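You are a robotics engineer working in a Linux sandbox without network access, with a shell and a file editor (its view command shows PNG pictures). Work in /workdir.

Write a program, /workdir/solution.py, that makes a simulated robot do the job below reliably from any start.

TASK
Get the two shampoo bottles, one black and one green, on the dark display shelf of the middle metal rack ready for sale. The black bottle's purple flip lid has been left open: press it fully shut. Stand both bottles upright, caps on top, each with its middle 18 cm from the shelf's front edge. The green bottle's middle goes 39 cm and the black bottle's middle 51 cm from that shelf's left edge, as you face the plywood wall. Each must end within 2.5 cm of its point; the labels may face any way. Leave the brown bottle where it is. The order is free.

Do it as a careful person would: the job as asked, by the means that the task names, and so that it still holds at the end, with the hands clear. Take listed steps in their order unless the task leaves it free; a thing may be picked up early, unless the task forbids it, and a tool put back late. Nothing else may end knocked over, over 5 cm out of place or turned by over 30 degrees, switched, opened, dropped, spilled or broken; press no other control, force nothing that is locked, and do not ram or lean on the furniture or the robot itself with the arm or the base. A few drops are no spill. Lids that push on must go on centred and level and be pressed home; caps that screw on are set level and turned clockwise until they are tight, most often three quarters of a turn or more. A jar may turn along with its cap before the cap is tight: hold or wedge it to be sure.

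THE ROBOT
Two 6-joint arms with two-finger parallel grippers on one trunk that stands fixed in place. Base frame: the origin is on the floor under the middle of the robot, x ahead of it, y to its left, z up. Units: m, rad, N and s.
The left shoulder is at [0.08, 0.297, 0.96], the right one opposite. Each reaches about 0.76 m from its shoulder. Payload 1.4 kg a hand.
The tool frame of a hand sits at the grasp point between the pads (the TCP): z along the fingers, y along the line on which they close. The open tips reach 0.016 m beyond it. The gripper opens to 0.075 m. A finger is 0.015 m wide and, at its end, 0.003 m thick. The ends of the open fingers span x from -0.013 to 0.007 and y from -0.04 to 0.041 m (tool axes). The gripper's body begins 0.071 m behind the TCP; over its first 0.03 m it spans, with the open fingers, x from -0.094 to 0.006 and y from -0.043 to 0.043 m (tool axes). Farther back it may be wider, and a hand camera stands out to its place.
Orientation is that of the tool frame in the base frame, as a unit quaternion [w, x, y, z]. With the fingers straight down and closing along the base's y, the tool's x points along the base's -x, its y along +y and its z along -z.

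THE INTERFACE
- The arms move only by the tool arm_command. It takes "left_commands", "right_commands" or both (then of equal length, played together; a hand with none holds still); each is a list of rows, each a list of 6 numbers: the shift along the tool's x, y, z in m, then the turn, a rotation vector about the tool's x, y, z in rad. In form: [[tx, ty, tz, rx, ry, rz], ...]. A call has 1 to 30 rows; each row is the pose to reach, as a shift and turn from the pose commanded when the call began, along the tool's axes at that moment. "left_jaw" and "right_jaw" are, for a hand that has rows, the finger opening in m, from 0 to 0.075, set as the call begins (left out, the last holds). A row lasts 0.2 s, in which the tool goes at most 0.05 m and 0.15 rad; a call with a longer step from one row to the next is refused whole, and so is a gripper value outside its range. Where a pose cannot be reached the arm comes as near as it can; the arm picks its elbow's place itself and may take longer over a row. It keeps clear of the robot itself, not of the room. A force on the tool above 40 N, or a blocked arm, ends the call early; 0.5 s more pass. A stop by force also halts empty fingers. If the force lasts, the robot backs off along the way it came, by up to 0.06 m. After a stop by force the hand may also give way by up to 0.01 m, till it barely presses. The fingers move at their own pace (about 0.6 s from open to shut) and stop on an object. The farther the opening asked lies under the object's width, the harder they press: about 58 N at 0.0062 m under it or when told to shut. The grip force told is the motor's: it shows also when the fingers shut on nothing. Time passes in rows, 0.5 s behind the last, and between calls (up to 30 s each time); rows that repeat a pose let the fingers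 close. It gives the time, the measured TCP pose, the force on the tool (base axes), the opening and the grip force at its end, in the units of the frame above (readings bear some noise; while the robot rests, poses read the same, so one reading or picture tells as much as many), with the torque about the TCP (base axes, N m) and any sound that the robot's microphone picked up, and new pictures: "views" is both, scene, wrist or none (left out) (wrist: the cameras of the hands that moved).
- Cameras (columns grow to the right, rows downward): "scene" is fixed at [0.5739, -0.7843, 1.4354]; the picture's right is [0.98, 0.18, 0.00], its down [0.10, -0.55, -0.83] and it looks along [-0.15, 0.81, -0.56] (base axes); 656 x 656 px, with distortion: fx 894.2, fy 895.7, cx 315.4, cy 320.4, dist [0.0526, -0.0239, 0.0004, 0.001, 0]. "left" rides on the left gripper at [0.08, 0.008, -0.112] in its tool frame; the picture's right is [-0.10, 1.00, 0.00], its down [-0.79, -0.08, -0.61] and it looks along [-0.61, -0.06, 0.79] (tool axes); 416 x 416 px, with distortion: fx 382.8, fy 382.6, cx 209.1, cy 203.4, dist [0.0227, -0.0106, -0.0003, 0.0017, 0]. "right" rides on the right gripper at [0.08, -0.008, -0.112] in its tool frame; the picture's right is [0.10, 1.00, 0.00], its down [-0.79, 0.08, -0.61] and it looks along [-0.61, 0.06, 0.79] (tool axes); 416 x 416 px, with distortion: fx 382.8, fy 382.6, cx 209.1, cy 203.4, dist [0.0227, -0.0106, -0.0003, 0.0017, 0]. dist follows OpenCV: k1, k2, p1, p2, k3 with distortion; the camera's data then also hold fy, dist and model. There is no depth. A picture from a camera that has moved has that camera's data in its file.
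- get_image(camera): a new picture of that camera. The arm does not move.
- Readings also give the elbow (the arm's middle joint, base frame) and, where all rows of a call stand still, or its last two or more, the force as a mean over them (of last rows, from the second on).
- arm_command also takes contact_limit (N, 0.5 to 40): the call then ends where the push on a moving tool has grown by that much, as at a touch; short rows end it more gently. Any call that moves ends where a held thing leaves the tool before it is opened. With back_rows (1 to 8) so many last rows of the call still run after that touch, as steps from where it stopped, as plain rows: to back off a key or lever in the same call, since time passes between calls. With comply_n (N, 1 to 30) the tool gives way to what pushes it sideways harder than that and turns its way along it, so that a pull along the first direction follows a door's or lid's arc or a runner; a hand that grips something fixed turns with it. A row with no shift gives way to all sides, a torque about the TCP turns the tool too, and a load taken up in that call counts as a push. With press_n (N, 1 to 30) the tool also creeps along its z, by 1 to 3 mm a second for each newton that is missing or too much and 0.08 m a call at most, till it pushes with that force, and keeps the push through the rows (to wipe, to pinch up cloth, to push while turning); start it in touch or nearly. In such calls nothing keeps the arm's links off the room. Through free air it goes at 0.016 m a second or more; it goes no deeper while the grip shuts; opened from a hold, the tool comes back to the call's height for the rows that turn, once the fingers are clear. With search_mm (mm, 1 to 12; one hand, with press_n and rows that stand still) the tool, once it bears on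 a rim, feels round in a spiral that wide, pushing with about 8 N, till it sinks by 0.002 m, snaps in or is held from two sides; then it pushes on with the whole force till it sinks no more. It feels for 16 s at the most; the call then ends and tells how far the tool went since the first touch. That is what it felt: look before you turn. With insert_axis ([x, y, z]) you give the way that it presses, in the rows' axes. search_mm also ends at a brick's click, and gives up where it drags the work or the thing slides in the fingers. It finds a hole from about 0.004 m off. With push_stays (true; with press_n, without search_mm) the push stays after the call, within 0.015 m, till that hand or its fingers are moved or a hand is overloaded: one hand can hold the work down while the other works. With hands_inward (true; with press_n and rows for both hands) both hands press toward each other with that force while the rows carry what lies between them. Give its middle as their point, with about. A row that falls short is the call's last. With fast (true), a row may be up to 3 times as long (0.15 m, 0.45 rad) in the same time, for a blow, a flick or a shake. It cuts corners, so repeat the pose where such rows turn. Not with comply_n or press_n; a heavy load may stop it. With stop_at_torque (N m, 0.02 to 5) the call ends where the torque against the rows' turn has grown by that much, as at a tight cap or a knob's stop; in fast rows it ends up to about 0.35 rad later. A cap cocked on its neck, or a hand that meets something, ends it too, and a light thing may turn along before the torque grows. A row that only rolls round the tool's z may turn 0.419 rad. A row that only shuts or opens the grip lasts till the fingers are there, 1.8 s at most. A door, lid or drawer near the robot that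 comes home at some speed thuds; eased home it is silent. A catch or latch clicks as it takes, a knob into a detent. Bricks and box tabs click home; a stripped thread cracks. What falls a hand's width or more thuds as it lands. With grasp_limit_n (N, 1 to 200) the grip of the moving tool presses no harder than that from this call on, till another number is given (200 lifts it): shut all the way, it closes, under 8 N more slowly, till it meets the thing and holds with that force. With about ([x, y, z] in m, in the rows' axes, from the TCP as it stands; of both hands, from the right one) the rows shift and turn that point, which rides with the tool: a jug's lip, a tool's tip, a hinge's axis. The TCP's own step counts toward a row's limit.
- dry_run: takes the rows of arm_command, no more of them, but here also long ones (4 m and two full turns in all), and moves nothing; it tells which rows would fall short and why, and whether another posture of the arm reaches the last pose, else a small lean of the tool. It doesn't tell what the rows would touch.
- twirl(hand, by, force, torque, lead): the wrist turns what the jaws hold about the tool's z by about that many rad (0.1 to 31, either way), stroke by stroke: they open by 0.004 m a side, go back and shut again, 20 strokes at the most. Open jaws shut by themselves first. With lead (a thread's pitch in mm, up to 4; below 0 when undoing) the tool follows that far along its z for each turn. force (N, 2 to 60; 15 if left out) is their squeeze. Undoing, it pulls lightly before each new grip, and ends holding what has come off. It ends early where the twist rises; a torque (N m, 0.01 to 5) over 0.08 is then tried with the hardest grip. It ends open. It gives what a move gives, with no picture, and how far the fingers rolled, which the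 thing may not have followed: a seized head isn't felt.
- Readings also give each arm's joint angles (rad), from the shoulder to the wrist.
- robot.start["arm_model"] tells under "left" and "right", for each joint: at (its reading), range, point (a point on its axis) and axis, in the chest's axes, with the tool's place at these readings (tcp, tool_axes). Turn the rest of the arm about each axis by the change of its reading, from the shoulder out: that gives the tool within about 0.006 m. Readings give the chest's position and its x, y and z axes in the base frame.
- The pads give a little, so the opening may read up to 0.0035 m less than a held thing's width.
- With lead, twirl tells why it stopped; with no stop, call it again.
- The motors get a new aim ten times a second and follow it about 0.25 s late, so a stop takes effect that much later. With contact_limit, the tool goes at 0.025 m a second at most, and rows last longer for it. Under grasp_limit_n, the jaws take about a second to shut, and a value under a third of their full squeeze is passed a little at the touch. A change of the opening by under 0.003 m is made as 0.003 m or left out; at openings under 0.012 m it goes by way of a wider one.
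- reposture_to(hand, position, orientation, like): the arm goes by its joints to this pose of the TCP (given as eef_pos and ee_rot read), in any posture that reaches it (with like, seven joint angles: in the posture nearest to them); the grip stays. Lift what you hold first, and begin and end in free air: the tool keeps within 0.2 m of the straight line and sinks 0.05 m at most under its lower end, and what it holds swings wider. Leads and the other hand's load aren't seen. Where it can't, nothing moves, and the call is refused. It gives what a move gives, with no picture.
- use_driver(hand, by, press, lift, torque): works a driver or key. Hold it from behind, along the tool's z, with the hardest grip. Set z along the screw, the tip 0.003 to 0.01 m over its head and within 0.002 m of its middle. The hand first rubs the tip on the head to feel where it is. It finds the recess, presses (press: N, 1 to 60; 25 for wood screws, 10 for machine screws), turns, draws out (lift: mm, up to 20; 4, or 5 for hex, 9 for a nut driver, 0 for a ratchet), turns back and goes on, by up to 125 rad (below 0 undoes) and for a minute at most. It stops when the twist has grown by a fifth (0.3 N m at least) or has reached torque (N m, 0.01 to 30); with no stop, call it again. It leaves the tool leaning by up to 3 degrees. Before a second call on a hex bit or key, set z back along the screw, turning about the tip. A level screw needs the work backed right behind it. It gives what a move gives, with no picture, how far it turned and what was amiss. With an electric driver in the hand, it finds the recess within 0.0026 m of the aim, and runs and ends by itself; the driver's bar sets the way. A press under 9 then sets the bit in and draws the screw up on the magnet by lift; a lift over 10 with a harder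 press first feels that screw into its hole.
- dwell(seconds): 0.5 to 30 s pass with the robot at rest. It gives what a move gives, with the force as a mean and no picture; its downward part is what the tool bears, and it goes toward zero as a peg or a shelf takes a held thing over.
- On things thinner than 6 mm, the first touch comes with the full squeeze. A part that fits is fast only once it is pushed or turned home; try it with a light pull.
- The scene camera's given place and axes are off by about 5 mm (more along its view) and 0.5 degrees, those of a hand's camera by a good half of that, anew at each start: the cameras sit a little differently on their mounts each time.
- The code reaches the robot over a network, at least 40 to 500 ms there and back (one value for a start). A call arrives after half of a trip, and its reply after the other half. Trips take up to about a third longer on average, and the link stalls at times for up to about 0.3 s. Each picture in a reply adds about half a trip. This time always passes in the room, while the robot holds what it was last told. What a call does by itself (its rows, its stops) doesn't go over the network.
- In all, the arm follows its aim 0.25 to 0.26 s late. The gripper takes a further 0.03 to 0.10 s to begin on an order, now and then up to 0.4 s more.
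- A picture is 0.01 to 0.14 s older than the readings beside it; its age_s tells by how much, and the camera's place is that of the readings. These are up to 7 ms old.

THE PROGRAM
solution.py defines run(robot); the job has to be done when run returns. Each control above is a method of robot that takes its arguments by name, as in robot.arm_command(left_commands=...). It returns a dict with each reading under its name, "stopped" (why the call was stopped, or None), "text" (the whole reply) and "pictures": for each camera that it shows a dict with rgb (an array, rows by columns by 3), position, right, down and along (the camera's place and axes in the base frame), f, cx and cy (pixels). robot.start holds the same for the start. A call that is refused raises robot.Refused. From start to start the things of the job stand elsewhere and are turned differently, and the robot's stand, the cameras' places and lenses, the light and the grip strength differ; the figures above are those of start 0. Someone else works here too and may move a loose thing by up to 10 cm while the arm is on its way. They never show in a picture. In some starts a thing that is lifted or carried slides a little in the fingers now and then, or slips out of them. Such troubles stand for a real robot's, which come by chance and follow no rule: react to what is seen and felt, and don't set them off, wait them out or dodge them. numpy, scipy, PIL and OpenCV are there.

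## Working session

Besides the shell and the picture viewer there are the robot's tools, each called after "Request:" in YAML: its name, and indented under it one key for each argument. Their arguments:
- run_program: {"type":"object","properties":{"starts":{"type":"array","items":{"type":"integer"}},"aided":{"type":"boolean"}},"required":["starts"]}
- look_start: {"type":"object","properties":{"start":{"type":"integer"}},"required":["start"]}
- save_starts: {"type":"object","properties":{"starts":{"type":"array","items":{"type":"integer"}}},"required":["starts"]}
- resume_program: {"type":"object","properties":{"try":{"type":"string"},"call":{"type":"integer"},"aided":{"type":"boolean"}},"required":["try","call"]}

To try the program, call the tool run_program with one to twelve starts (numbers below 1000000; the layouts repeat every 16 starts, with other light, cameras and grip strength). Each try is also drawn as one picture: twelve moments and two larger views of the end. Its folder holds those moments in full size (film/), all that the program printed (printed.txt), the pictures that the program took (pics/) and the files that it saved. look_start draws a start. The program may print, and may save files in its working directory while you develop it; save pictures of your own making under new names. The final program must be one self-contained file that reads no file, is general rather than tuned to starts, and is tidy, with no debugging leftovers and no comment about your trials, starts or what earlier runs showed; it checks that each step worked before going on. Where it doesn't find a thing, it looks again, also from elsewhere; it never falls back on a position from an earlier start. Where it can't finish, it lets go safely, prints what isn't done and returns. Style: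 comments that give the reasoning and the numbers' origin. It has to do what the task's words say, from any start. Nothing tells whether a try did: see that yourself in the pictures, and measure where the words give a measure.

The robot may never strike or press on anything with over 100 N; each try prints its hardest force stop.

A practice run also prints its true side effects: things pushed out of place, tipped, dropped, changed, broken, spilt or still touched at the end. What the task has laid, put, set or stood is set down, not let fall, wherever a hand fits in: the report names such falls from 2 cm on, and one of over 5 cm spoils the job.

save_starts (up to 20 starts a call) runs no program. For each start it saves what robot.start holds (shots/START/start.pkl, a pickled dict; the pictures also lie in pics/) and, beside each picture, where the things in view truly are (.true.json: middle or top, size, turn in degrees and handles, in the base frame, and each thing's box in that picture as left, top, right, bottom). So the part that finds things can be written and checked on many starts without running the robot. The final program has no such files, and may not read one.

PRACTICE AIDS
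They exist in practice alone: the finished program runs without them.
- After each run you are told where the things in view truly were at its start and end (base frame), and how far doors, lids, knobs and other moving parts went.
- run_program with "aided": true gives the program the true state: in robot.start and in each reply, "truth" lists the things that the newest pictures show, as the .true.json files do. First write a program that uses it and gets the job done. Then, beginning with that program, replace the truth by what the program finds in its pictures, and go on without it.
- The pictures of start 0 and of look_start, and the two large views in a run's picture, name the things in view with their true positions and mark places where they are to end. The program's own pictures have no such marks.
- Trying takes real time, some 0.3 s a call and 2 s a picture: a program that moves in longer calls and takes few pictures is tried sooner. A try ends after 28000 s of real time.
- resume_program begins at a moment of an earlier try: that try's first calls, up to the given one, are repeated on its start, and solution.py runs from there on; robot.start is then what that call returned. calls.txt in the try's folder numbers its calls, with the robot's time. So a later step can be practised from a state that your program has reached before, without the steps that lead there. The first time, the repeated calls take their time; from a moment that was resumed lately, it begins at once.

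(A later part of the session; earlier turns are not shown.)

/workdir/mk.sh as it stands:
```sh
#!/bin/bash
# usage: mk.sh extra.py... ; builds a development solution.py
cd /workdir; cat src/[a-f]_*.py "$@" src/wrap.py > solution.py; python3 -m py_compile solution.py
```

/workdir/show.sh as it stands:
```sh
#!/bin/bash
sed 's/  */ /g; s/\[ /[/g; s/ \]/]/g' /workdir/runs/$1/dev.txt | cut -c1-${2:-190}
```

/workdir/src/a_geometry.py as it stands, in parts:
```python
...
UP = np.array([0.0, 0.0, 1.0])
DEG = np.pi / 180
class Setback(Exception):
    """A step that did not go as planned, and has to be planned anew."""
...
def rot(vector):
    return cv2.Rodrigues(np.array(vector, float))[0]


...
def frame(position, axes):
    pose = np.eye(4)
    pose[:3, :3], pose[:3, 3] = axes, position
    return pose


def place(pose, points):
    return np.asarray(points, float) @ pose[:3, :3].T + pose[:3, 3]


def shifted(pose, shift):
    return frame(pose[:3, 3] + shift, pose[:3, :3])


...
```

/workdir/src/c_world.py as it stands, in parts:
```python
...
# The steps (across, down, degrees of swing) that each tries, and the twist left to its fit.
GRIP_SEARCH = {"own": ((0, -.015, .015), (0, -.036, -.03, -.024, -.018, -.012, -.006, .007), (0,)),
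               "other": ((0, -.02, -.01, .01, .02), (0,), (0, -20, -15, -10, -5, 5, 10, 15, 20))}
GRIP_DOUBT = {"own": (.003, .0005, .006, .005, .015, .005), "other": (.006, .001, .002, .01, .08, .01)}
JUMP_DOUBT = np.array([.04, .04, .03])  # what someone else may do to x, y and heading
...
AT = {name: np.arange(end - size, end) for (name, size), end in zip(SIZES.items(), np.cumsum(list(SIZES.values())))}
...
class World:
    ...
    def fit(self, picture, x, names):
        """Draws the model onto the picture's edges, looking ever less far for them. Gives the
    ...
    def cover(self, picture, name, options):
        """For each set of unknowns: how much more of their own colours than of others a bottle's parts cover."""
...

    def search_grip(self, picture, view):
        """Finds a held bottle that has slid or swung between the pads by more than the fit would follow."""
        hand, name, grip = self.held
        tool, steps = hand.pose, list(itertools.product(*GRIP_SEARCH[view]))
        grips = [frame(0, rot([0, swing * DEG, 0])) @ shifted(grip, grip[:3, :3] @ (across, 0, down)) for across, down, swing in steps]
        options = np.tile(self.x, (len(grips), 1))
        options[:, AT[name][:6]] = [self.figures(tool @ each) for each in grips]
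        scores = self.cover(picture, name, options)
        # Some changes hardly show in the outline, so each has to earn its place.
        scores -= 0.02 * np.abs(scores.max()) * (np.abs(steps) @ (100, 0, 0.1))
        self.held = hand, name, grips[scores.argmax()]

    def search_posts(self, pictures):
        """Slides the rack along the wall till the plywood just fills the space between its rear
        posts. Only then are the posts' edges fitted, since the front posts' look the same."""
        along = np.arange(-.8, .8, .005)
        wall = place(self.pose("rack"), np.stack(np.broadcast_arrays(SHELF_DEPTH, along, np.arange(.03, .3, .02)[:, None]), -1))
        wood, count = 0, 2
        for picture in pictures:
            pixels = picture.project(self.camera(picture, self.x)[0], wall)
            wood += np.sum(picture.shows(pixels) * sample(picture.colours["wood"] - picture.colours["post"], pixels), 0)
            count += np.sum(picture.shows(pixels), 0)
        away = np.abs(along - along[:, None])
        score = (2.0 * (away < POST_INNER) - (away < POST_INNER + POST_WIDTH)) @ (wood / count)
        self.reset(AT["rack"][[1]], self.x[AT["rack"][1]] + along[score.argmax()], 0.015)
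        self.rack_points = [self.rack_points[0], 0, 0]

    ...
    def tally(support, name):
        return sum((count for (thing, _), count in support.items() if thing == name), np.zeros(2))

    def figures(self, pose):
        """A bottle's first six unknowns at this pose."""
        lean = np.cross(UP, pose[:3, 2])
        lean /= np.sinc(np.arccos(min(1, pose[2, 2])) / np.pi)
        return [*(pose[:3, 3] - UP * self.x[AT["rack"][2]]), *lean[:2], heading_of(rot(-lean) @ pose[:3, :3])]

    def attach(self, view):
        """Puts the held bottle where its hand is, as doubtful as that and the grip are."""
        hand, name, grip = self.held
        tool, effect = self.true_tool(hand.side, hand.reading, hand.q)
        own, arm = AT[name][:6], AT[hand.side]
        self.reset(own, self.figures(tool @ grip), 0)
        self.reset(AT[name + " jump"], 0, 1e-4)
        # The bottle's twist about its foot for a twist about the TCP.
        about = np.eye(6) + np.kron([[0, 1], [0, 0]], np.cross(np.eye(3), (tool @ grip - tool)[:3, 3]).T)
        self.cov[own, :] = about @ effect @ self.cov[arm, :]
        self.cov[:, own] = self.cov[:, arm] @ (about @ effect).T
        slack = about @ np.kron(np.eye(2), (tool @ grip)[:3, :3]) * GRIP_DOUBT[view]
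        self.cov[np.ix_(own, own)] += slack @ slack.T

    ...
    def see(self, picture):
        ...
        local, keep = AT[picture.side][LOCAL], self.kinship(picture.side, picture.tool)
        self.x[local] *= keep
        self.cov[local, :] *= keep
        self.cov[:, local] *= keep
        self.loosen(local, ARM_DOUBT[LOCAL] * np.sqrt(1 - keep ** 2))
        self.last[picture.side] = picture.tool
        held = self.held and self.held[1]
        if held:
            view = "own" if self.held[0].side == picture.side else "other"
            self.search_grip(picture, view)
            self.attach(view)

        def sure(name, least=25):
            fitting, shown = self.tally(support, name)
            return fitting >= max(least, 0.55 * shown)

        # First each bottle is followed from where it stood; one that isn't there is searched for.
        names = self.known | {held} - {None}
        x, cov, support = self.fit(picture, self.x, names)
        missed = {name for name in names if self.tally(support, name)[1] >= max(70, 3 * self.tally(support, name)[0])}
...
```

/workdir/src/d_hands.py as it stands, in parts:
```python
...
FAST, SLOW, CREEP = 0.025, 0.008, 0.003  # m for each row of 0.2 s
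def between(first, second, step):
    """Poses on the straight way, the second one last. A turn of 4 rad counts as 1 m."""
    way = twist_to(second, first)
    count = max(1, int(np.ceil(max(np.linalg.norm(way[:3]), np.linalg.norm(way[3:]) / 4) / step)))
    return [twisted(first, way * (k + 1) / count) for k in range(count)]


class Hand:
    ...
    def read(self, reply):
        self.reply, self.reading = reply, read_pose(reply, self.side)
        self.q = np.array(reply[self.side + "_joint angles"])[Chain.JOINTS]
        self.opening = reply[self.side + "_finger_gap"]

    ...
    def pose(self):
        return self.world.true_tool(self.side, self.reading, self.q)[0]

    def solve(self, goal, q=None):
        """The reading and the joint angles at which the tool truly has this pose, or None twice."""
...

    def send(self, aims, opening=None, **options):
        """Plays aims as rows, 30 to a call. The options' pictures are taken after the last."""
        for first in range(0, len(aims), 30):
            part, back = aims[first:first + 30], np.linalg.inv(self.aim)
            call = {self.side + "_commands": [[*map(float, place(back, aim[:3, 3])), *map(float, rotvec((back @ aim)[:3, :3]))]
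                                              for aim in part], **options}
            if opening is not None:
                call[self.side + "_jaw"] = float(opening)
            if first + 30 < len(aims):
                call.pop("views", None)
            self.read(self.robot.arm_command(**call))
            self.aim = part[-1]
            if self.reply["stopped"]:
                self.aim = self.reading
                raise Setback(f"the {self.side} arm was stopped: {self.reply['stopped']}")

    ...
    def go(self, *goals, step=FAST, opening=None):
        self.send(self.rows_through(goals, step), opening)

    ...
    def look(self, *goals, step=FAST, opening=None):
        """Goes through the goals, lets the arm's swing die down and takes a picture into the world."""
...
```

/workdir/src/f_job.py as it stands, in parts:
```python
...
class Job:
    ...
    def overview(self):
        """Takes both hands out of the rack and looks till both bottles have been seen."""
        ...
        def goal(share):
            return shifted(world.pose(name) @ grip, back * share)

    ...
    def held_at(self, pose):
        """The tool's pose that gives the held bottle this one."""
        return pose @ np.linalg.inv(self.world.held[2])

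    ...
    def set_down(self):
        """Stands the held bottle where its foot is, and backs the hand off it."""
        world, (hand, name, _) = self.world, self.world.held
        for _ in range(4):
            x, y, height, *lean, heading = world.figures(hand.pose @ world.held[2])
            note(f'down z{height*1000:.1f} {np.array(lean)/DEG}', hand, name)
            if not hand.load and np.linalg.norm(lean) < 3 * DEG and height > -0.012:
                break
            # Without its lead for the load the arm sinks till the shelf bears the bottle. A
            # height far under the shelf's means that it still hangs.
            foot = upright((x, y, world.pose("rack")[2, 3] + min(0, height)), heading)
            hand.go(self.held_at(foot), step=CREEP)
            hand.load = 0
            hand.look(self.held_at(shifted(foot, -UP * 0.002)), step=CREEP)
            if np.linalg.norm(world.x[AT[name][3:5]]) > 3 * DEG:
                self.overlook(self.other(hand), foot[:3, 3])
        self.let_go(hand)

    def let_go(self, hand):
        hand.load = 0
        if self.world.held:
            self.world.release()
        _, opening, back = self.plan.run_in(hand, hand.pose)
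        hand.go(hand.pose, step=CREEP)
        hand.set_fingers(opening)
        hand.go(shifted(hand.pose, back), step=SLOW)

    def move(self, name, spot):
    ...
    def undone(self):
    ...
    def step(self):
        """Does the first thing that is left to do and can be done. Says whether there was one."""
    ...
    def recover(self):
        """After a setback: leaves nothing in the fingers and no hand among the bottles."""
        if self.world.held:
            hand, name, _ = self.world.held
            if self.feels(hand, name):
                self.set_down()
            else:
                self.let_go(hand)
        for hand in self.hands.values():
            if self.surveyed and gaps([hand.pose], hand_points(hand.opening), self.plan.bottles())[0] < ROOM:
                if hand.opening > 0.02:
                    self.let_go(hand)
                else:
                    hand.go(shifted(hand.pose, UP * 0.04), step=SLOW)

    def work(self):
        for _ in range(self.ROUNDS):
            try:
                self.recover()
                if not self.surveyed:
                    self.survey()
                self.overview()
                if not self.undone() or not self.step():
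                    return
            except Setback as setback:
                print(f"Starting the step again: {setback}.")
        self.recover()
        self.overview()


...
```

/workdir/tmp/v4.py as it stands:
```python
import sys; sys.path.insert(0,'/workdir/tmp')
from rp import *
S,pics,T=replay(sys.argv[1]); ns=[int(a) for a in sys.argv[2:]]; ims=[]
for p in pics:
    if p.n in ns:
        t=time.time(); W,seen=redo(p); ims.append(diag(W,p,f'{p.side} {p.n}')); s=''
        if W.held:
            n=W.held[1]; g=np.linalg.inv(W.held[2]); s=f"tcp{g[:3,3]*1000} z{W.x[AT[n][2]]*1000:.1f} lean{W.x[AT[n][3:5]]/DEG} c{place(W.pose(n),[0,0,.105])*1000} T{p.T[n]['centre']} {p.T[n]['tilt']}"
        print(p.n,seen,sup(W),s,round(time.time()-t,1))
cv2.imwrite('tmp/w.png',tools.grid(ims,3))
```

```bash
cd /workdir; cp -r src tmp/src_ctx3; python3 - <<'E'
import re
p='src/c_world.py'; s=open(p).read()
a=s.index('    def search_grip('); b=s.index('    def search_posts(')
s=s[:a]+'''    def search_grip(self, picture):
        """Puts the held bottle where its hand is, unless the picture clearly shows that it has
        slid or swung between the pads by more than the fit would follow."""
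        hand, name, grip = self.held
        view = "own" if hand.side == picture.side else "other"
        tool, steps = hand.pose, list(itertools.product(*GRIP_SEARCH[view]))
        grips = [frame(0, rot([0, swing * DEG, 0])) @ shifted(grip, grip[:3, :3] @ (across, 0, down))
                 for across, down, swing in steps]
        options = np.tile(self.x, (len(grips), 1))
        options[:, AT[name][:6]] = [self.figures(tool @ each) for each in grips]
        scores = self.cover(picture, name, options)
        # Some changes hardly show in the outline, so each has to earn its place.
        best = np.argmax(scores - 0.02 * np.abs(scores.max()) * (np.abs(steps) @ (100, 0, 0.1)))

        def merit(grip):
            self.attach(grip, view)
            fitting, shown = self.tally(self.fit(picture, self.x, self.known | {name})[2], name)
            return fitting - 0.5 * shown

        # Colours alone mislead where the bottle is partly hidden; its edges have to agree.
        self.attach(grips[best] if best and merit(grips[best]) > max(5, merit(grip)) + 8 else grip, view)

'''+s[b:]
s=s.replace('''    def attach(self, view):
        """Puts the held bottle where its hand is, as doubtful as that and the grip are."""
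        hand, name, grip = self.held
''','''    def attach(self, grip, view):
        """Puts the held bottle at a pose in its hand, as doubtful as the hand and the grip are."""
        hand, name, _ = self.held
''')
s=s.replace('''            view = "own" if self.held[0].side == picture.side else "other"
            self.search_grip(picture, view)
            self.attach(view)
''','''            self.search_grip(picture)
''')
open(p,'w').write(s)

p='src/d_hands.py'; s=open(p).read()
s=s.replace('''    def send(self, aims''','''    def toward(self, goal):
        """The goal or, if that is out of reach, the last pose on the straight way to it that isn't."""
        way = between(self.pose, goal, 0.004)[::-1]
        return next((pose for pose in way if self.solve(pose, self.q)[0] is not None), self.pose)

    def send(self, aims''')
open(p,'w').write(s)
E
./show.sh 015_start10 150| grep -v '^#[0-9]* see' | grep -v ' in[01]' | grep -v leg | head -60; ./show.sh 015_start33 150| grep -v '^#[0-9]* see' | grep -v ' in[01]' | grep -v leg | head -60
```

```text
#14 lid view T[404 -256 705] tilt0 lid80.0
#17 prefold d[-2.1 -0.6 -0.8][-0. 0.5 0.2] T[404 -256 705] tilt0 lid80.0
#18 fold1 d[0.5 1.1 0.3][0.1 0.2 0.1] T[404 -256 705] tilt0 lid57.7
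#19 fold2 d[0.1 0.1 -0.5][0. -0.3 0.] T[404 -256 705] tilt0 lid17.5
 #22 t=54.1 STOP=None heard=click
#22 press9 d[-1.1 -1.4 0.9][-0.4 0.3 -0.] T[404 -256 705] tilt0 lid-0.0
PLAN black ('right', np.float64(168.0), 50, 0.075, array([-68.9, -0.2, 57.9]))
#37 held tcp[10.5 0.7 160.1] z19.8 [-0.7 -14.3] W3.6 gap36.4 T[380 -259 716] tilt9 lid0.0
Starting the step again: the black bottle has slipped in the fingers.
#37 down z19.9 [-0.7 -14.3] W3.6 gap36.4 T[380 -259 716] tilt9 lid0.0
#39 down z4.1 [0.6 -2.2] T[414 -257 707] tilt3 lid0.0
PLAN black ('right', np.float64(168.0), 50, 0.075, array([-68.9, -2.1, 57.9]))
#54 held tcp[3.8 0.3 161.8] z14.8 [-0.6 0.7] W3.6 gap36.4 T[385 -260 715] tilt9 lid0.0
#56 held tcp[4. 0.3 162.3] z12.3 [-0.1 -0.1] W3.6 gap36.4 T[404 -249 713] tilt9 lid0.0
#60 held tcp[5. 0. 162.2] z12.5 [-0. 0.1] W3.6 gap36.4 T[449 -218 712] tilt9 lid0.0
#64 held tcp[4.6 0.2 162.2] z13.7 [0. -0.1] W3.9 gap36.4 T[495 -190 713] tilt8 lid0.0
#68 held tcp[4.9 0.3 162.4] z15.8 [-0.1 -0.5] W3.8 gap36.4 T[540 -160 714] tilt8 lid0.0
#68 down z15.8 [-0.1 -0.5] W3.7 gap36.4 T[540 -160 714] tilt8 lid0.0
#70 down z9.7 [0.5 -2.1] T[548 -157 709] tilt9 lid0.0
PLAN black ('right', np.float64(168.0), 50, 0.075, array([-68.9, -1.1, 57.9]))
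#86 held tcp[2.5 0.4 165.] z13.4 [-0.3 0.7] W3.6 gap36.4 T[560 -159 714] tilt2 lid-0.0
#89 held tcp[3.3 0.6 165.2] z12.4 [-0.1 0.3] W4.0 gap36.4 T[534 -162 714] tilt2 lid-0.0
#89 down z12.4 [-0.1 0.3] W4.1 gap36.4 T[534 -162 714] tilt2 lid-0.0
#91 down z4.3 [0.1 -0.5] T[537 -161 707] tilt3 lid0.0
PLAN green ('right', np.float64(168.0), 50, 0.075, array([-38. , -0.2, 81.6]))
#107 held tcp[1.3 0.2 162.2] z14.4 [-0.4 0.3] W3.6 gap35.3 T[377 -37 712] tilt1
#110 held tcp[1.3 0.2 162.2] z12.9 [-0.5 0.] W3.5 gap35.3 T[416 -38 711] tilt1
#114 held tcp[1. 0.3 162.2] z16.3 [0.1 -0.1] W3.8 gap35.3 T[477 -40 714] tilt1
#118 held tcp[0.5 0.3 162.2] z14.7 [-0.1 0.4] W3.5 gap35.3 T[532 -41 712] tilt1
#118 down z14.7 [-0.1 0.4] W3.4 gap35.3 T[532 -41 712] tilt1
#120 down z4.5 [0.4 -0.2] T[535 -40 703] tilt1
Done.
calls 125 pictures 62 real 265
#14 lid view T[463 -79 705] tilt0 lid80.0
#16 prefold d[-0.3 1.9 -1.4][0.2 -0.1 0.3] T[463 -79 705] tilt0 lid80.0
#17 fold1 d[-0.9 1.8 -2.][0.3 0.2 0.1] T[463 -79 705] tilt0 lid55.0
#18 fold2 d[0.8 0.8 -0.7][0.1 -0.1 0.1] T[463 -79 705] tilt0 lid16.8
 #20 t=50.1 STOP=None heard=click
#20 press6 d[0.6 -0.4 -0.3][0. -0.3 -0.1] T[463 -79 705] tilt0 lid-0.0
PLAN black ('right', np.float64(168.0), 50, 0.075, array([-68.9, 1. , 57.9]))
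#36 held tcp[3. 0.6 168.7] z9.7 [0.1 0.1] W3.6 gap36.3 T[462 -79 714] tilt1 lid0.0
#38 held tcp[3.9 0.8 168.4] z14.6 [0.3 -0.5] W3.6 gap36.3 T[480 -80 719] tilt1 lid0.0
#42 held tcp[4.6 1. 168.8] z13.8 [0.1 0.1] W3.7 gap36.3 T[530 -93 719] tilt1 lid0.0
#46 held tcp[6.2 0.8 168.5] z15.2 [0.4 0.2] W3.6 gap36.3 T[580 -105 719] tilt1 lid0.0
#46 down z15.2 [0.4 0.2] W3.6 gap36.3 T[580 -105 719] tilt1 lid0.0
#48 down z0.3 [0.2 -0.2] T[582 -105 706] tilt1 lid0.0
PLAN green ('left', np.float64(168.0), 50, 0.075, array([-68.9, 0.6, 57.9]))
#65 held tcp[2.7 0.7 168.3] z14.8 [-0. 3.2] W3.6 gap35.3 T[449 93 717] tilt5
Starting the step again: the green bottle has slipped in the fingers.
#65 down z14.8 [-0. 3.2] W3.6 gap35.3 T[449 93 717] tilt5
#67 down z4.6 [0. -0.2] T[445 94 704] tilt2
PLAN green ('left', np.float64(168.0), 50, 0.075, array([-68.9, -0.3, 57.9]))
#84 held tcp[22.5 -0.6 191.6] z2.3 [-0.9 1.] W3.6 gap34.0 T[443 89 703] tilt1
#89 held tcp[24.8 0.5 195.3] z10.8 [-0.4 0.4] W3.5 gap33.6 T[485 60 714] tilt4
Starting the step again: the green bottle has slipped in the fingers.
#89 down z10.8 [-0.4 0.4] W3.5 gap33.6 T[485 60 714] tilt4
#91 down z1.3 [-0.3 -0.] T[485 62 704] tilt4
PLAN green ('left', np.float64(168.0), 50, 0.075, array([-68.9, -0.5, 57.9]))
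#107 held tcp[3.5 0.9 163.] z16.2 [-0.1 -0.2] W3.6 gap35.1 T[486 59 714] tilt1
#112 held tcp[3.4 0.9 161.7] z16.9 [0.2 0.1] W3.5 gap35.1 T[535 38 714] tilt1
#116 held tcp[2.8 0.8 161.7] z13.1 [0.1 0.4] W3.3 gap35.1 T[581 15 710] tilt1
#116 down z13.1 [0.1 0.4] W3.4 gap35.1 T[581 15 710] tilt1
#118 down z6.5 [-0.4 -0.6] T[583 14 703] tilt1
Done.
calls 123 pictures 62 real 241
```

```bash
cd /workdir; python3 - <<'E'
p='src/c_world.py'; s=open(p).read()
s=s.replace('''GRIP_SEARCH = {"own": ((0, -.015, .015), (0, -.036, -.03, -.024, -.018, -.012, -.006, .007), (0,)),''','''GRIP_SEARCH = {"own": ((0,), (0, -.036, -.03, -.024, -.018, -.012, -.006, .007), (0,)),''')
s=s.replace('''{"own": (.003, .0005, .006, .005, .015, .005)''','''{"own": (.001, .0005, .006, .005, .01, .005)''')
open(p,'w').write(s)

p='src/d_hands.py'; s=open(p).read()
s=s.replace('''            self.read(self.robot.arm_command(**call))
''','''            try:
                self.read(self.robot.arm_command(**call))
            except self.robot.Refused as refusal:
                raise Setback(f"the {self.side} arm refused a move: {refusal}") from refusal
''')
open(p,'w').write(s)

p='src/f_job.py'; s=open(p).read()
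s=s.replace('''            hand.go(self.held_at(foot), step=CREEP)
            hand.load = 0
            hand.look(self.held_at(shifted(foot, -UP * 0.002)), step=CREEP)
''','''            goal = self.held_at(foot)
            if hand.solve(goal, hand.q)[0] is None:
                goal[:3, :3] = hand.pose[:3, :3]  # with its foot on the shelf it then turns between the pads
            hand.go(hand.toward(goal), step=CREEP)
            hand.load = 0
            hand.look(hand.toward(shifted(goal, -UP * 0.002)), step=CREEP)
''')
s=s.replace('''        hand.go(shifted(hand.pose, back), step=SLOW)
''','''        hand.go(hand.toward(shifted(hand.pose, back)), step=SLOW)
''')
s=s.replace('''                    hand.go(shifted(hand.pose, UP * 0.04), step=SLOW)
''','''                    hand.go(hand.toward(shifted(hand.pose, UP * 0.04)), step=SLOW)
''')
s=s.replace('''        for _ in range(self.ROUNDS):
            try:''','''        for count in range(self.ROUNDS + 3):  # the last rounds only leave things safe
            try:''')
s=s.replace('''                if not self.undone() or not self.step():''','''                if count >= self.ROUNDS or not self.undone() or not self.step():''')
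s=s.replace('''        self.recover()
        self.overview()


def run''','''

def run''')
open(p,'w').write(s)
E
tail -22 src/f_job.py; ./mk.sh; python3 tmp/v4.py 015_start39 33; python3 tmp/v4.py 015_start32 123 125 126; python3 tmp/v4.py 015_start33 82 83 84 85 88 89;  ./show.sh 014_start10 150| grep 'held\|Start'
```

```text
                if hand.opening > 0.02:
                    self.let_go(hand)
                else:
                    hand.go(hand.toward(shifted(hand.pose, UP * 0.04)), step=SLOW)

    def work(self):
        for count in range(self.ROUNDS + 3):  # the last rounds only leave things safe
            try:
                self.recover()
                if not self.surveyed:
                    self.survey()
                self.overview()
                if count >= self.ROUNDS or not self.undone() or not self.step():
                    return
            except Setback as setback:
                print(f"Starting the step again: {setback}.")


def run(robot):
    job = Job(robot)
    job.work()
    print("Not done: " + "; ".join(job.undone()) + "." if job.undone() else "Done.")
33 {'green', 'brown'} gre:75/85 bro:38/41 r0:57/64 r2:0/6 J[0, 1, 0] tcp[  2.3   0.  167.2] z-0.1 lean[ 0.6 -0. ] c[452.4 -82.8 704.2] T[0.45, -0.083, 0.706] 1 0.3
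123 {'black'} bla:46/47 r0:50/50 r1:8/8 J[0, 0, 0] tcp[  2.    0.  168.2] z-0.0 lean[0.3 0. ] c[477.5 315.8 709.3] T[0.483, 0.31, 0.703] 2 0.3
125 {'green', 'brown'} bro:63/74 gre:77/120 r0:23/24 r1:25/26 J[0, 0, 8] tcp[ 21.9   0.5 167.5] z14.9 lean[-0.2 -0. ] c[471.2 316.1 724.3] T[0.492, 0.31, 0.717] 5 0.7
126 {'green'} gre:34/39 r0:39/43 r1:12/12 J[0, 0, 0] tcp[  6.6   0.5 168. ] z15.0 lean[-0.3  3. ] c[483.3 316.  724.1] T[0.493, 0.31, 0.717] 5 0.2
83 {'green', 'brown'} gre:107/109 bro:73/75 r0:29/29 J[0, 0, 0] tcp[ 21.6  -0.6 191.5] z1.4 lean[-0.8 -2.2] c[448.1  84.4 707. ] T[0.443, 0.089, 0.703] 1 0.3
84 {'green', 'black'} gre:69/81 bla:32/34 r0:49/55 r1:0/15 J[0, 0, 0] tcp[ 23.6  -0.6 192.5] z1.1 lean[-0.7  0.3] c[442.2  84.6 706.4] T[0.443, 0.089, 0.703] 1 0.5
89 {'green', 'brown'} gre:103/105 bro:53/53 r0:31/31 J[0, 0, 0] tcp[ 22.9   0.5 195.2] z10.8 lean[-0.4  0.1] c[481.3  59.4 716.2] T[0.485, 0.06, 0.714] 4 0.3
Starting the step again: the right hand has no clear way to [0.3 -0.3 0.9].
Starting the step again: the right hand has no clear way to [0.3 -0.3 0.9].
Starting the step again: the right hand has no clear way to [0.3 -0.3 0.9].
Starting the step again: the right hand has no clear way to [0.3 -0.3 0.9].
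Starting the step again: the right hand has no clear way to [0.3 -0.3 0.9].
Starting the step again: the right hand has no clear way to [0.3 -0.3 0.9].
Starting the step again: the right hand has no clear way to [0.3 -0.3 0.9].
Starting the step again: the right hand has no clear way to [0.3 -0.3 0.9].
Starting the step again: the right hand has no clear way to [0.3 -0.3 0.9].
Starting the step again: the right hand has no clear way to [0.3 -0.3 0.9].
Starting the step again: the right hand has no clear way to [0.3 -0.3 0.9].
Starting the step again: the right hand has no clear way to [0.3 -0.3 0.9].
Starting the step again: the right hand has no clear way to [0.3 -0.3 0.9].
Starting the step again: the right hand has no clear way to [0.3 -0.3 0.9].
Starting the step again: the right hand has no clear way to [0.3 -0.3 0.9].
Starting the step again: the right hand has no clear way to [0.3 -0.3 0.9].
Starting the step again: the right hand has no clear way to [0.3 -0.3 0.9].
Starting the step again: the right hand has no clear way to [0.3 -0.3 0.9].
Starting the step again: the right hand has no clear way to [0.3 -0.3 0.9].
Starting the step again: the right hand has no clear way to [0.3 -0.3 0.9].
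Starting the step again: the right hand has no clear way to [0.3 -0.3 0.9].
Starting the step again: the right hand has no clear way to [0.3 -0.3 0.9].
Starting the step again: the right hand has no clear way to [0.3 -0.3 0.9].
```

Request:
run_program:
  starts: [39,40,41,43,44,46,47,37]
  aided: true

```text
start 39: the program ran to its end; ended at 188 s after 87 calls; force stops 0; side effects: none; picture: runs/016_start39/film.png
truly, at the start (base frame, m): flip lid middle [0.45, -0.065, 0.83], turned to 80.0 degrees (shut 0.0, open 165.0); shampoo bottle middle [0.45, -0.084, 0.705], turned 0.0 degrees; middle rack display shelf top [0.578, -0.051, 0.6], turned -90.0 degrees; shampoo bottle middle [0.432, -0.002, 0.703], turned 0.0 degrees; flip lid middle [0.432, -0.002, 0.81], turned to -0.0 degrees (shut 0.0, open 165.0); conditioner bottle middle [0.603, 0.097, 0.706], turned -86.0 degrees
truly, at the end (base frame, m): flip lid middle [0.583, -0.107, 0.815], turned to -0.0 degrees (shut 0.0, open 165.0); shampoo bottle middle [0.583, -0.107, 0.705], turned 0.0 degrees; middle rack display shelf top [0.578, -0.051, 0.6], turned -90.0 degrees; shampoo bottle middle [0.585, 0.01, 0.703], turned 0.0 degrees
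truly, parts that move: flip lid turns from 0 (shut) to 165 (open) degrees: 80 at the start, 0 to 80 on the way, -0 at the end; flip lid turns from 0 (shut) to 165 (open) degrees: -0 at the start, -0 to -0 on the way, 0 at the end; flip lid turns from 0 (shut) to 165 (open) degrees: 0 at the start, 0 to 0 on the way, 0 at the end; flip lid turns from 0 (shut) to 165 (open) degrees: 0 at the start, 0 to 0 on the way, 0 at the end; flip lid turns from 0 (shut) to 165 (open) degrees: 0 at the start, 0 to 0 on the way, 0 at the end; flip lid turns from 0 (shut) to 165 (open) degrees: 0 at the start, 0 to 0 on the way, 0 at the end; flip lid turns from 0 (shut) to 165 (open) degrees: 0 at the start, 0 to 0 on the way, 0 at the end; flip lid turns from 0 (shut) to 165 (open) degrees: 0 at the start, 0 to 0 on the way, 0 at the end
Done.
calls 87 pictures 41 real 304

start 40: the program ran to its end; ended at 244 s after 104 calls; force stops 0; side effects: none; picture: runs/016_start40/film.png
truly, at the start (base frame, m): flip lid middle [0.442, 0.118, 0.83], turned to 80.0 degrees (shut 0.0, open 165.0); shampoo bottle middle [0.442, 0.099, 0.705], turned 0.0 degrees; middle rack display shelf top [0.578, -0.05, 0.6], turned -90.0 degrees; shampoo bottle middle [0.442, 0.243, 0.703], turned 0.0 degrees; flip lid middle [0.442, 0.243, 0.81], turned to -0.0 degrees (shut 0.0, open 165.0); conditioner bottle middle [0.603, 0.286, 0.706], turned -86.0 degrees
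truly, at the end (base frame, m): flip lid middle [0.588, -0.105, 0.815], turned to -0.0 degrees (shut 0.0, open 165.0); shampoo bottle middle [0.588, -0.105, 0.705], turned 0.0 degrees; middle rack display shelf top [0.578, -0.05, 0.6], turned -90.0 degrees; shampoo bottle middle [0.584, 0.01, 0.703], turned 0.0 degrees
truly, parts that move: flip lid turns from 0 (shut) to 165 (open) degrees: 80 at the start, 0 to 80 on the way, 0 at the end; flip lid turns from 0 (shut) to 165 (open) degrees: -0 at the start, -0 to -0 on the way, -0 at the end; flip lid turns from 0 (shut) to 165 (open) degrees: 0 at the start, 0 to 0 on the way, 0 at the end; flip lid turns from 0 (shut) to 165 (open) degrees: -0 at the start, -0 to -0 on the way, -0 at the end; flip lid turns from 0 (shut) to 165 (open) degrees: -0 at the start, -0 to -0 on the way, -0 at the end; flip lid turns from 0 (shut) to 165 (open) degrees: -0 at the start, -0 to -0 on the way, -0 at the end; flip lid turns from 0 (shut) to 165 (open) degrees: 0 at the start, 0 to 0 on the way, 0 at the end; flip lid turns from 0 (shut) to 165 (open) degrees: -0 at the start, -0 to -0 on the way, -0 at the end
Done.
calls 104 pictures 45 real 391

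start 41: the program ran to its end; ended at 184 s after 87 calls; force stops 0; side effects: none; picture: runs/016_start41/film.png
truly, at the start (base frame, m): flip lid middle [0.541, -0.129, 0.83], turned to 80.0 degrees (shut 0.0, open 165.0); shampoo bottle middle [0.541, -0.148, 0.705], turned 0.0 degrees; middle rack display shelf top [0.628, -0.001, 0.6], turned -90.0 degrees; shampoo bottle middle [0.546, 0.116, 0.703], turned 0.0 degrees; flip lid middle [0.546, 0.116, 0.81], turned to -0.0 degrees (shut 0.0, open 165.0); conditioner bottle middle [0.653, 0.219, 0.706], turned -86.0 degrees
truly, at the end (base frame, m): flip lid middle [0.63, -0.064, 0.815], turned to -0.0 degrees (shut 0.0, open 165.0); shampoo bottle middle [0.63, -0.064, 0.705], turned 0.0 degrees; middle rack display shelf top [0.628, -0.001, 0.6], turned -90.0 degrees; shampoo bottle middle [0.626, 0.059, 0.703], turned 0.0 degrees
truly, parts that move: flip lid turns from 0 (shut) to 165 (open) degrees: 80 at the start, 0 to 80 on the way, 0 at the end; flip lid turns from 0 (shut) to 165 (open) degrees: -0 at the start, -0 to -0 on the way, -0 at the end; flip lid turns from 0 (shut) to 165 (open) degrees: 0 at the start, 0 to 0 on the way, 0 at the end; flip lid turns from 0 (shut) to 165 (open) degrees: -0 at the start, -0 to -0 on the way, -0 at the end; flip lid turns from 0 (shut) to 165 (open) degrees: -0 at the start, -0 to -0 on the way, -0 at the end; flip lid turns from 0 (shut) to 165 (open) degrees: -0 at the start, -0 to -0 on the way, -0 at the end; flip lid turns from 0 (shut) to 165 (open) degrees: -0 at the start, -0 to -0 on the way, -0 at the end; flip lid turns from 0 (shut) to 165 (open) degrees: -0 at the start, -0 to -0 on the way, -0 at the end
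Done.
calls 87 pictures 40 real 287

start 43: the program ran to its end; ended at 181 s after 91 calls; force stops 0; side effects: none; picture: runs/016_start43/film.png
truly, at the start (base frame, m): flip lid middle [0.527, 0.037, 0.83], turned to 80.0 degrees (shut 0.0, open 165.0); shampoo bottle middle [0.527, 0.018, 0.705], turned 0.0 degrees; middle rack display shelf top [0.578, -0.051, 0.6], turned -90.0 degrees; shampoo bottle middle [0.53, 0.158, 0.703], turned 0.0 degrees; flip lid middle [0.53, 0.158, 0.81], turned to -0.0 degrees (shut 0.0, open 165.0)
truly, at the end (base frame, m): flip lid middle [0.593, -0.105, 0.815], turned to -0.0 degrees (shut 0.0, open 165.0); shampoo bottle middle [0.593, -0.104, 0.705], turned 0.0 degrees; middle rack display shelf top [0.578, -0.051, 0.6], turned -90.0 degrees; shampoo bottle middle [0.585, 0.01, 0.703], turned 0.0 degrees
truly, parts that move: flip lid turns from 0 (shut) to 165 (open) degrees: 80 at the start, 0 to 80 on the way, -0 at the end; flip lid turns from 0 (shut) to 165 (open) degrees: -0 at the start, -0 to -0 on the way, -0 at the end; flip lid turns from 0 (shut) to 165 (open) degrees: 0 at the start, 0 to 0 on the way, 0 at the end; flip lid turns from 0 (shut) to 165 (open) degrees: 5 at the start, 5 to 5 on the way, 5 at the end; flip lid turns from 0 (shut) to 165 (open) degrees: -0 at the start, -0 to -0 on the way, -0 at the end; flip lid turns from 0 (shut) to 165 (open) degrees: -0 at the start, -0 to -0 on the way, -0 at the end; flip lid turns from 0 (shut) to 165 (open) degrees: -0 at the start, -0 to -0 on the way, -0 at the end; flip lid turns from 0 (shut) to 165 (open) degrees: -0 at the start, -0 to -0 on the way, -0 at the end
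Done.
calls 91 pictures 42 real 304

start 44: the program ran to its end; ended at 245 s after 122 calls; force stops 0; side effects: none; picture: runs/016_start44/film.png
truly, at the start (base frame, m): flip lid middle [0.446, 0.065, 0.83], turned to 80.0 degrees (shut 0.0, open 165.0); shampoo bottle middle [0.446, 0.046, 0.705], turned 0.0 degrees; middle rack display shelf top [0.578, -0.101, 0.6], turned -90.0 degrees; shampoo bottle middle [0.449, 0.192, 0.703], turned 0.0 degrees; flip lid middle [0.449, 0.192, 0.81], turned to -0.0 degrees (shut 0.0, open 165.0); conditioner bottle middle [0.603, 0.265, 0.706], turned -86.0 degrees
truly, at the end (base frame, m): flip lid middle [0.579, -0.159, 0.815], turned to -0.0 degrees (shut 0.0, open 165.0); shampoo bottle middle [0.579, -0.159, 0.705], turned 0.0 degrees; middle rack display shelf top [0.578, -0.101, 0.6], turned -90.0 degrees; shampoo bottle middle [0.587, -0.039, 0.703], turned -2.0 degrees
truly, parts that move: flip lid turns from 0 (shut) to 165 (open) degrees: 80 at the start, -0 to 80 on the way, -0 at the end; flip lid turns from 0 (shut) to 165 (open) degrees: -0 at the start, -0 to -0 on the way, -0 at the end; flip lid turns from 0 (shut) to 165 (open) degrees: 0 at the start, 0 to 0 on the way, 0 at the end; flip lid turns from 0 (shut) to 165 (open) degrees: -0 at the start, -0 to -0 on the way, -0 at the end; flip lid turns from 0 (shut) to 165 (open) degrees: -0 at the start, -0 to -0 on the way, 0 at the end; flip lid turns from 0 (shut) to 165 (open) degrees: 0 at the start, 0 to 0 on the way, 0 at the end; flip lid turns from 0 (shut) to 165 (open) degrees: 0 at the start, 0 to 0 on the way, 0 at the end; flip lid turns from 0 (shut) to 165 (open) degrees: 0 at the start, 0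 to 0 on the way, 0 at the end
Starting the step again: the green bottle has slipped in the fingers.
Done.
calls 122 pictures 57 real 418

start 46: the program ran to its end; ended at 215 s after 95 calls; force stops 0; side effects: none; picture: runs/016_start46/film.png
truly, at the start (base frame, m): flip lid middle [0.498, -0.008, 0.83], turned to 80.0 degrees (shut 0.0, open 165.0); shampoo bottle middle [0.498, -0.027, 0.705], turned 0.0 degrees; middle rack display shelf top [0.578, -0.051, 0.6], turned -90.0 degrees; shampoo bottle middle [0.47, 0.231, 0.703], turned 0.0 degrees; flip lid middle [0.47, 0.231, 0.81], turned to -0.0 degrees (shut 0.0, open 165.0)
truly, at the end (base frame, m): flip lid middle [0.587, -0.101, 0.815], turned to -0.0 degrees (shut 0.0, open 165.0); shampoo bottle middle [0.587, -0.101, 0.705], turned 0.0 degrees; middle rack display shelf top [0.578, -0.051, 0.6], turned -90.0 degrees; shampoo bottle middle [0.588, 0.009, 0.703], turned 1.0 degrees
truly, parts that move: flip lid turns from 0 (shut) to 165 (open) degrees: 80 at the start, -0 to 80 on the way, -0 at the end; flip lid turns from 0 (shut) to 165 (open) degrees: -0 at the start, -0 to -0 on the way, -0 at the end; flip lid turns from 0 (shut) to 165 (open) degrees: 0 at the start, 0 to 0 on the way, 0 at the end; flip lid turns from 0 (shut) to 165 (open) degrees: 5.2 at the start, 5.2 to 5.2 on the way, 5.2 at the end; flip lid turns from 0 (shut) to 165 (open) degrees: 0 at the start, 0 to 0 on the way, 0 at the end; flip lid turns from 0 (shut) to 165 (open) degrees: 0 at the start, 0 to 0 on the way, 0 at the end; flip lid turns from 0 (shut) to 165 (open) degrees: 0 at the start, 0 to 0 on the way, 0 at the end; flip lid turns from 0 (shut) to 165 (open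) degrees: 0 at the start, 0 to 0 on the way, 0 at the end
Done.
calls 95 pictures 43 real 334

start 47: the program ran to its end; ended at 189 s after 96 calls; force stops 0; side effects: none; picture: runs/016_start47/film.png
truly, at the start (base frame, m): flip lid middle [0.467, -0.079, 0.83], turned to 80.0 degrees (shut 0.0, open 165.0); shampoo bottle middle [0.467, -0.098, 0.705], turned 0.0 degrees; middle rack display shelf top [0.578, -0.101, 0.6], turned -90.0 degrees; shampoo bottle middle [0.445, 0.095, 0.703], turned 0.0 degrees; flip lid middle [0.445, 0.095, 0.81], turned to -0.0 degrees (shut 0.0, open 165.0)
truly, at the end (base frame, m): flip lid middle [0.58, -0.16, 0.815], turned to -0.0 degrees (shut 0.0, open 165.0); shampoo bottle middle [0.581, -0.16, 0.705], turned 1.0 degrees; middle rack display shelf top [0.578, -0.101, 0.6], turned -90.0 degrees; shampoo bottle middle [0.587, -0.038, 0.703], turned -1.0 degrees
truly, parts that move: flip lid turns from 0 (shut) to 165 (open) degrees: 80 at the start, -0 to 80 on the way, -0 at the end; flip lid turns from 0 (shut) to 165 (open) degrees: -0 at the start, -0 to -0 on the way, -0 at the end; flip lid turns from 0 (shut) to 165 (open) degrees: 0 at the start, 0 to 0 on the way, 0 at the end; flip lid turns from 0 (shut) to 165 (open) degrees: 0 at the start, 0 to 0 on the way, 0 at the end; flip lid turns from 0 (shut) to 165 (open) degrees: 0 at the start, 0 to 0 on the way, 0 at the end; flip lid turns from 0 (shut) to 165 (open) degrees: 0 at the start, 0 to 0 on the way, 0 at the end; flip lid turns from 0 (shut) to 165 (open) degrees: -0 at the start, -0 to -0 on the way, -0 at the end; flip lid turns from 0 (shut) to 165 (open) degrees: -0 at the start, -0 to -0 on the way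, -0 at the end
Starting the step again: the black bottle has slipped in the fingers.
Done.
calls 96 pictures 47 real 336

start 37: the program ran to its end; ended at 226 s after 88 calls; force stops 0; side effects: none; picture: runs/016_start37/film.png
truly, at the start (base frame, m): flip lid middle [0.495, -0.008, 0.83], turned to 80.0 degrees (shut 0.0, open 165.0); shampoo bottle middle [0.495, -0.027, 0.705], turned 0.0 degrees; middle rack display shelf top [0.628, -0.101, 0.6], turned -90.0 degrees; shampoo bottle middle [0.492, 0.032, 0.703], turned 0.0 degrees; flip lid middle [0.492, 0.032, 0.81], turned to -0.0 degrees (shut 0.0, open 165.0); conditioner bottle middle [0.653, 0.125, 0.706], turned -86.0 degrees
truly, at the end (base frame, m): flip lid middle [0.632, -0.159, 0.815], turned to -0.0 degrees (shut 0.0, open 165.0); shampoo bottle middle [0.631, -0.158, 0.705], turned 1.0 degrees; middle rack display shelf top [0.628, -0.101, 0.6], turned -90.0 degrees; shampoo bottle middle [0.634, -0.038, 0.703], turned 0.0 degrees
truly, parts that move: flip lid turns from 0 (shut) to 165 (open) degrees: 80 at the start, -0 to 80 on the way, -0 at the end; flip lid turns from 0 (shut) to 165 (open) degrees: -0 at the start, -0 to -0 on the way, -0 at the end; flip lid turns from 0 (shut) to 165 (open) degrees: 0 at the start, 0 to 0 on the way, 0 at the end; flip lid turns from 0 (shut) to 165 (open) degrees: 5.4 at the start, 5.4 to 5.4 on the way, 5.4 at the end; flip lid turns from 0 (shut) to 165 (open) degrees: -0 at the start, -0 to -0 on the way, -0 at the end; flip lid turns from 0 (shut) to 165 (open) degrees: -0 at the start, -0 to -0 on the way, -0 at the end; flip lid turns from 0 (shut) to 165 (open) degrees: -0 at the start, -0 to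 -0 on the way, -0 at the end; flip lid turns from 0 (shut) to 165 (open) degrees: -0 at the start, -0 to -0 on the way, -0 at the end
Done.
calls 88 pictures 43 real 374
```

```bash
cd /workdir; for r in runs/016_* runs/015_start3[3-8]; do b=$(basename $r); echo == $b; ./show.sh $b 125 | grep -B1 ' down ' | tail -2 | cut -c1-125; ./show.sh $b 125 | grep ' see ' | tail -2 | sed 's/lid.*//'; done
```

```text
== 016_start37
#83 see r gre[180 61]y-1e[-3.8 -2.9] lid-1/-0.0 | gre:90/99 r0:12/12 J [0, 0, 0]
#83 down z0.4 [0.1 -0.] T[634 -36 703] tilt1
#87 see r bla[179 -65]y-0e[-1.9 -6.5] gre[184 57]y0e[-0.2 -4.5] 
#88 see l bla[179 -65]y-0e[-1.9 -6.9] gre[182 56]y0e[-1.6 -5.7] bro[200 222]y1e[-3.5 -2.8] 
== 016_start39
#79 see l gre[181 57]y-1e[-4.3 -4.5] bro[201 145]y1e[-2. -2.2] lid-1/-0.0 | gre:86/87 bro:63/65 r0:15/15 J [0, 0, 0]
#79 down z4.1 [-0.5 -0.1] T[585 12 703] tilt1
#86 see l bla[182 -61]y2e[-1.3 -4.3] gre[185 56]y-1e[-0.1 -3.8] bro[201 145]y2e[-2.1 -2.1] 
#87 see r bla[182 -61]y2e[-1.2 -4.4] gre[184 57]y-1e[-1. -3.2] 
== 016_start40
#99 see l gre[179 56]y-1e[-4. -3.8] lid-1/-0.0 | gre:85/86 bla:0/11 r0:15/15 J [0, 0, 0]
#99 down z5.5 [-0.3 -0.2] T[583 11 703] tilt1
#103 see l bla[187 -60]y-1e[-1.2 -4.4] gre[184 55]y-2e[-0.4 -3.6] bro[201 334]y1e[-2.2 -1.1] 
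#104 see r bla[187 -61]y-1e[-1. -4.9] gre[184 55]y-0e[-0.3 -3.7] 
== 016_start41
#82 see l gre[174 63]y-1e[-2.7 1.8] lid-1/-0.0 | gre:86/87 r0:14/14 J [0, 0, 0]
#82 down z1.6 [0.1 0.4] T[627 61 703] tilt1
#86 see l bla[181 -63]y0e[1.1 1.] gre[177 60]y-2e[1.3 1.3] 
#87 see r bla[181 -63]y0e[1.2 0.9] gre[178 60]y-1e[1.9 1.1] 
== 016_start43
#86 see l gre[180 59]y-2e[-3.8 -2.] lid-1/-0.0 | gre:86/86 r0:15/15 J [0, 0, 0]
#86 down z8.9 [-0.1 -0.4] T[584 11 703] tilt1
#90 see l bla[192 -58]y-1e[-1.3 -4.] gre[183 57]y-2e[-1.6 -3.1] 
#91 see r bla[192 -59]y-1e[-1. -4.6] gre[184 56]y-1e[-1.3 -3.6] 
== 016_start44
#117 see l gre[181 58]y-1e[-5.4 -3.7] lid-1/-0.0 | gre:85/86 r0:12/12 J [0, 0, 0]
#117 down z7.4 [-0.2 -0.7] T[586 -38 703] tilt1
#121 see l bla[178 -62]y-1e[-1.4 -3.2] gre[186 58]y-2e[-1.3 -3.3] 
#122 see r bla[178 -63]y-1e[-1.4 -3.5] gre[186 57]y-1e[-0.8 -3.7] 
== 016_start46
#90 see l gre[182 56]y1e[-6.9 -4.2] lid-1/-0.0 | gre:85/85 r0:14/14 J [0, 0, 0]
#90 down z9.0 [-0.6 -0.6] T[589 10 703] tilt1
#94 see l bla[184 -56]y-1e[-2.7 -4.8] gre[186 55]y0e[-1.8 -4.1] bro[200 331]y3e[-2.6 0.1] 
#95 see r bla[184 -56]y-1e[-2.6 -5.] gre[187 54]y1e[-1.4 -4.5] 
== 016_start47
#91 see l gre[181 60]y-0e[-4.5 -4.4] lid-1/-0.0 | gre:86/86 r0:15/15 J [0, 0, 0]
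#91 down z6.3 [-0.3 -0.5] T[586 -36 703] tilt1
#95 see l bla[179 -65]y0e[-1.8 -5.3] gre[186 57]y-1e[-1.1 -4.9] bro[201 227]y3e[-2.2 -2.6] 
#96 see r bla[179 -66]y0e[-1.6 -5.5] gre[186 57]y-0e[-0.6 -5.] 
== 015_start33
#118 see l gre[181 61]y1e[-2.4 -2.8] lid-2/-0.0 | gre:86/86 r0:15/15 J [0, 0, 0]
#118 down z6.5 [-0.4 -0.6] T[583 14 703] tilt1
#122 see l bla[182 -61]y-1e[-0.2 -4.1] gre[183 58]y1e[0. -4.2] 
#123 see r bla[182 -61]y-1e[-0.2 -4.1] gre[184 57]y1e[0.6 -4.5] 
== 015_start34
#133 see l gre[181 55]y-4e[-6.8 -2.7] lid-1/-0.0 | gre:89/91 r0:14/14 J [0, 0, 0]
#133 down z6.0 [-0.8 -0.2] T[538 -42 705] tilt4
#140 see l bla[183 -62]y-1e[-2.2 -6.9] gre[176 50]y-5e[-2.9 -4.8] 
#141 see r bla[183 -62]y-1e[-2.2 -7.] gre[177 50]y-5e[-2.5 -5.1] 
== 015_start35
#116 see l gre[179 63]y1e[-5.8 -2.2] bro[200 143]y3e[-2.9 -0.5] lid-1/-0.0 | gre:83/84 bro:55/57 r0:8/8 J [0, 0, 0]
#116 down z6.5 [-0.2 -0.4] T[585 15 703] tilt1
#120 see l bla[182 -64]y2e[-2.2 -2.7] gre[185 62]y0e[-1.5 -2.2] bro[200 143]y3e[-2.8 -0.5] 
#121 see r bla[182 -64]y2e[-2.1 -2.7] gre[184 62]y-0e[-1.9 -1.8] 
== 015_start36
#72 see l gre[184 56]y2e[-2.7 -1.6] bro[201 144]y2e[-1.7 -0.6] lid-1/-0.0 | bro:61/63 gre:86/88 r0:8/8 J [0, 0, 0]
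#72 down z6.1 [-0.3 -0.6] T[587 58 703] tilt1
#76 see l bla[177 -65]y3e[-1.2 -2.] gre[188 55]y1e[0.2 -1.1] bro[201 144]y3e[-1.7 -0.6] 
#77 see r bla[177 -65]y3e[-1.2 -2.] gre[188 55]y1e[-0.5 -0.7] 
== 015_start38
#93 see l gre[181 57]y1e[-0.9 -1.2] lid-1/-0.0 | gre:85/85 r0:13/13 J [0, 0, 0]
#93 down z7.7 [-0.1 -0.7] T[582 8 703] tilt1
#97 see l bla[172 -65]y0e[2.2 -2.3] gre[186 55]y-0e[1.8 -2.2] bro[203 343]y3e[-0.1 -0.4] 
#98 see r bla[172 -66]y0e[2.1 -2.6] gre[186 54]y1e[2.2 -2.6] 
```

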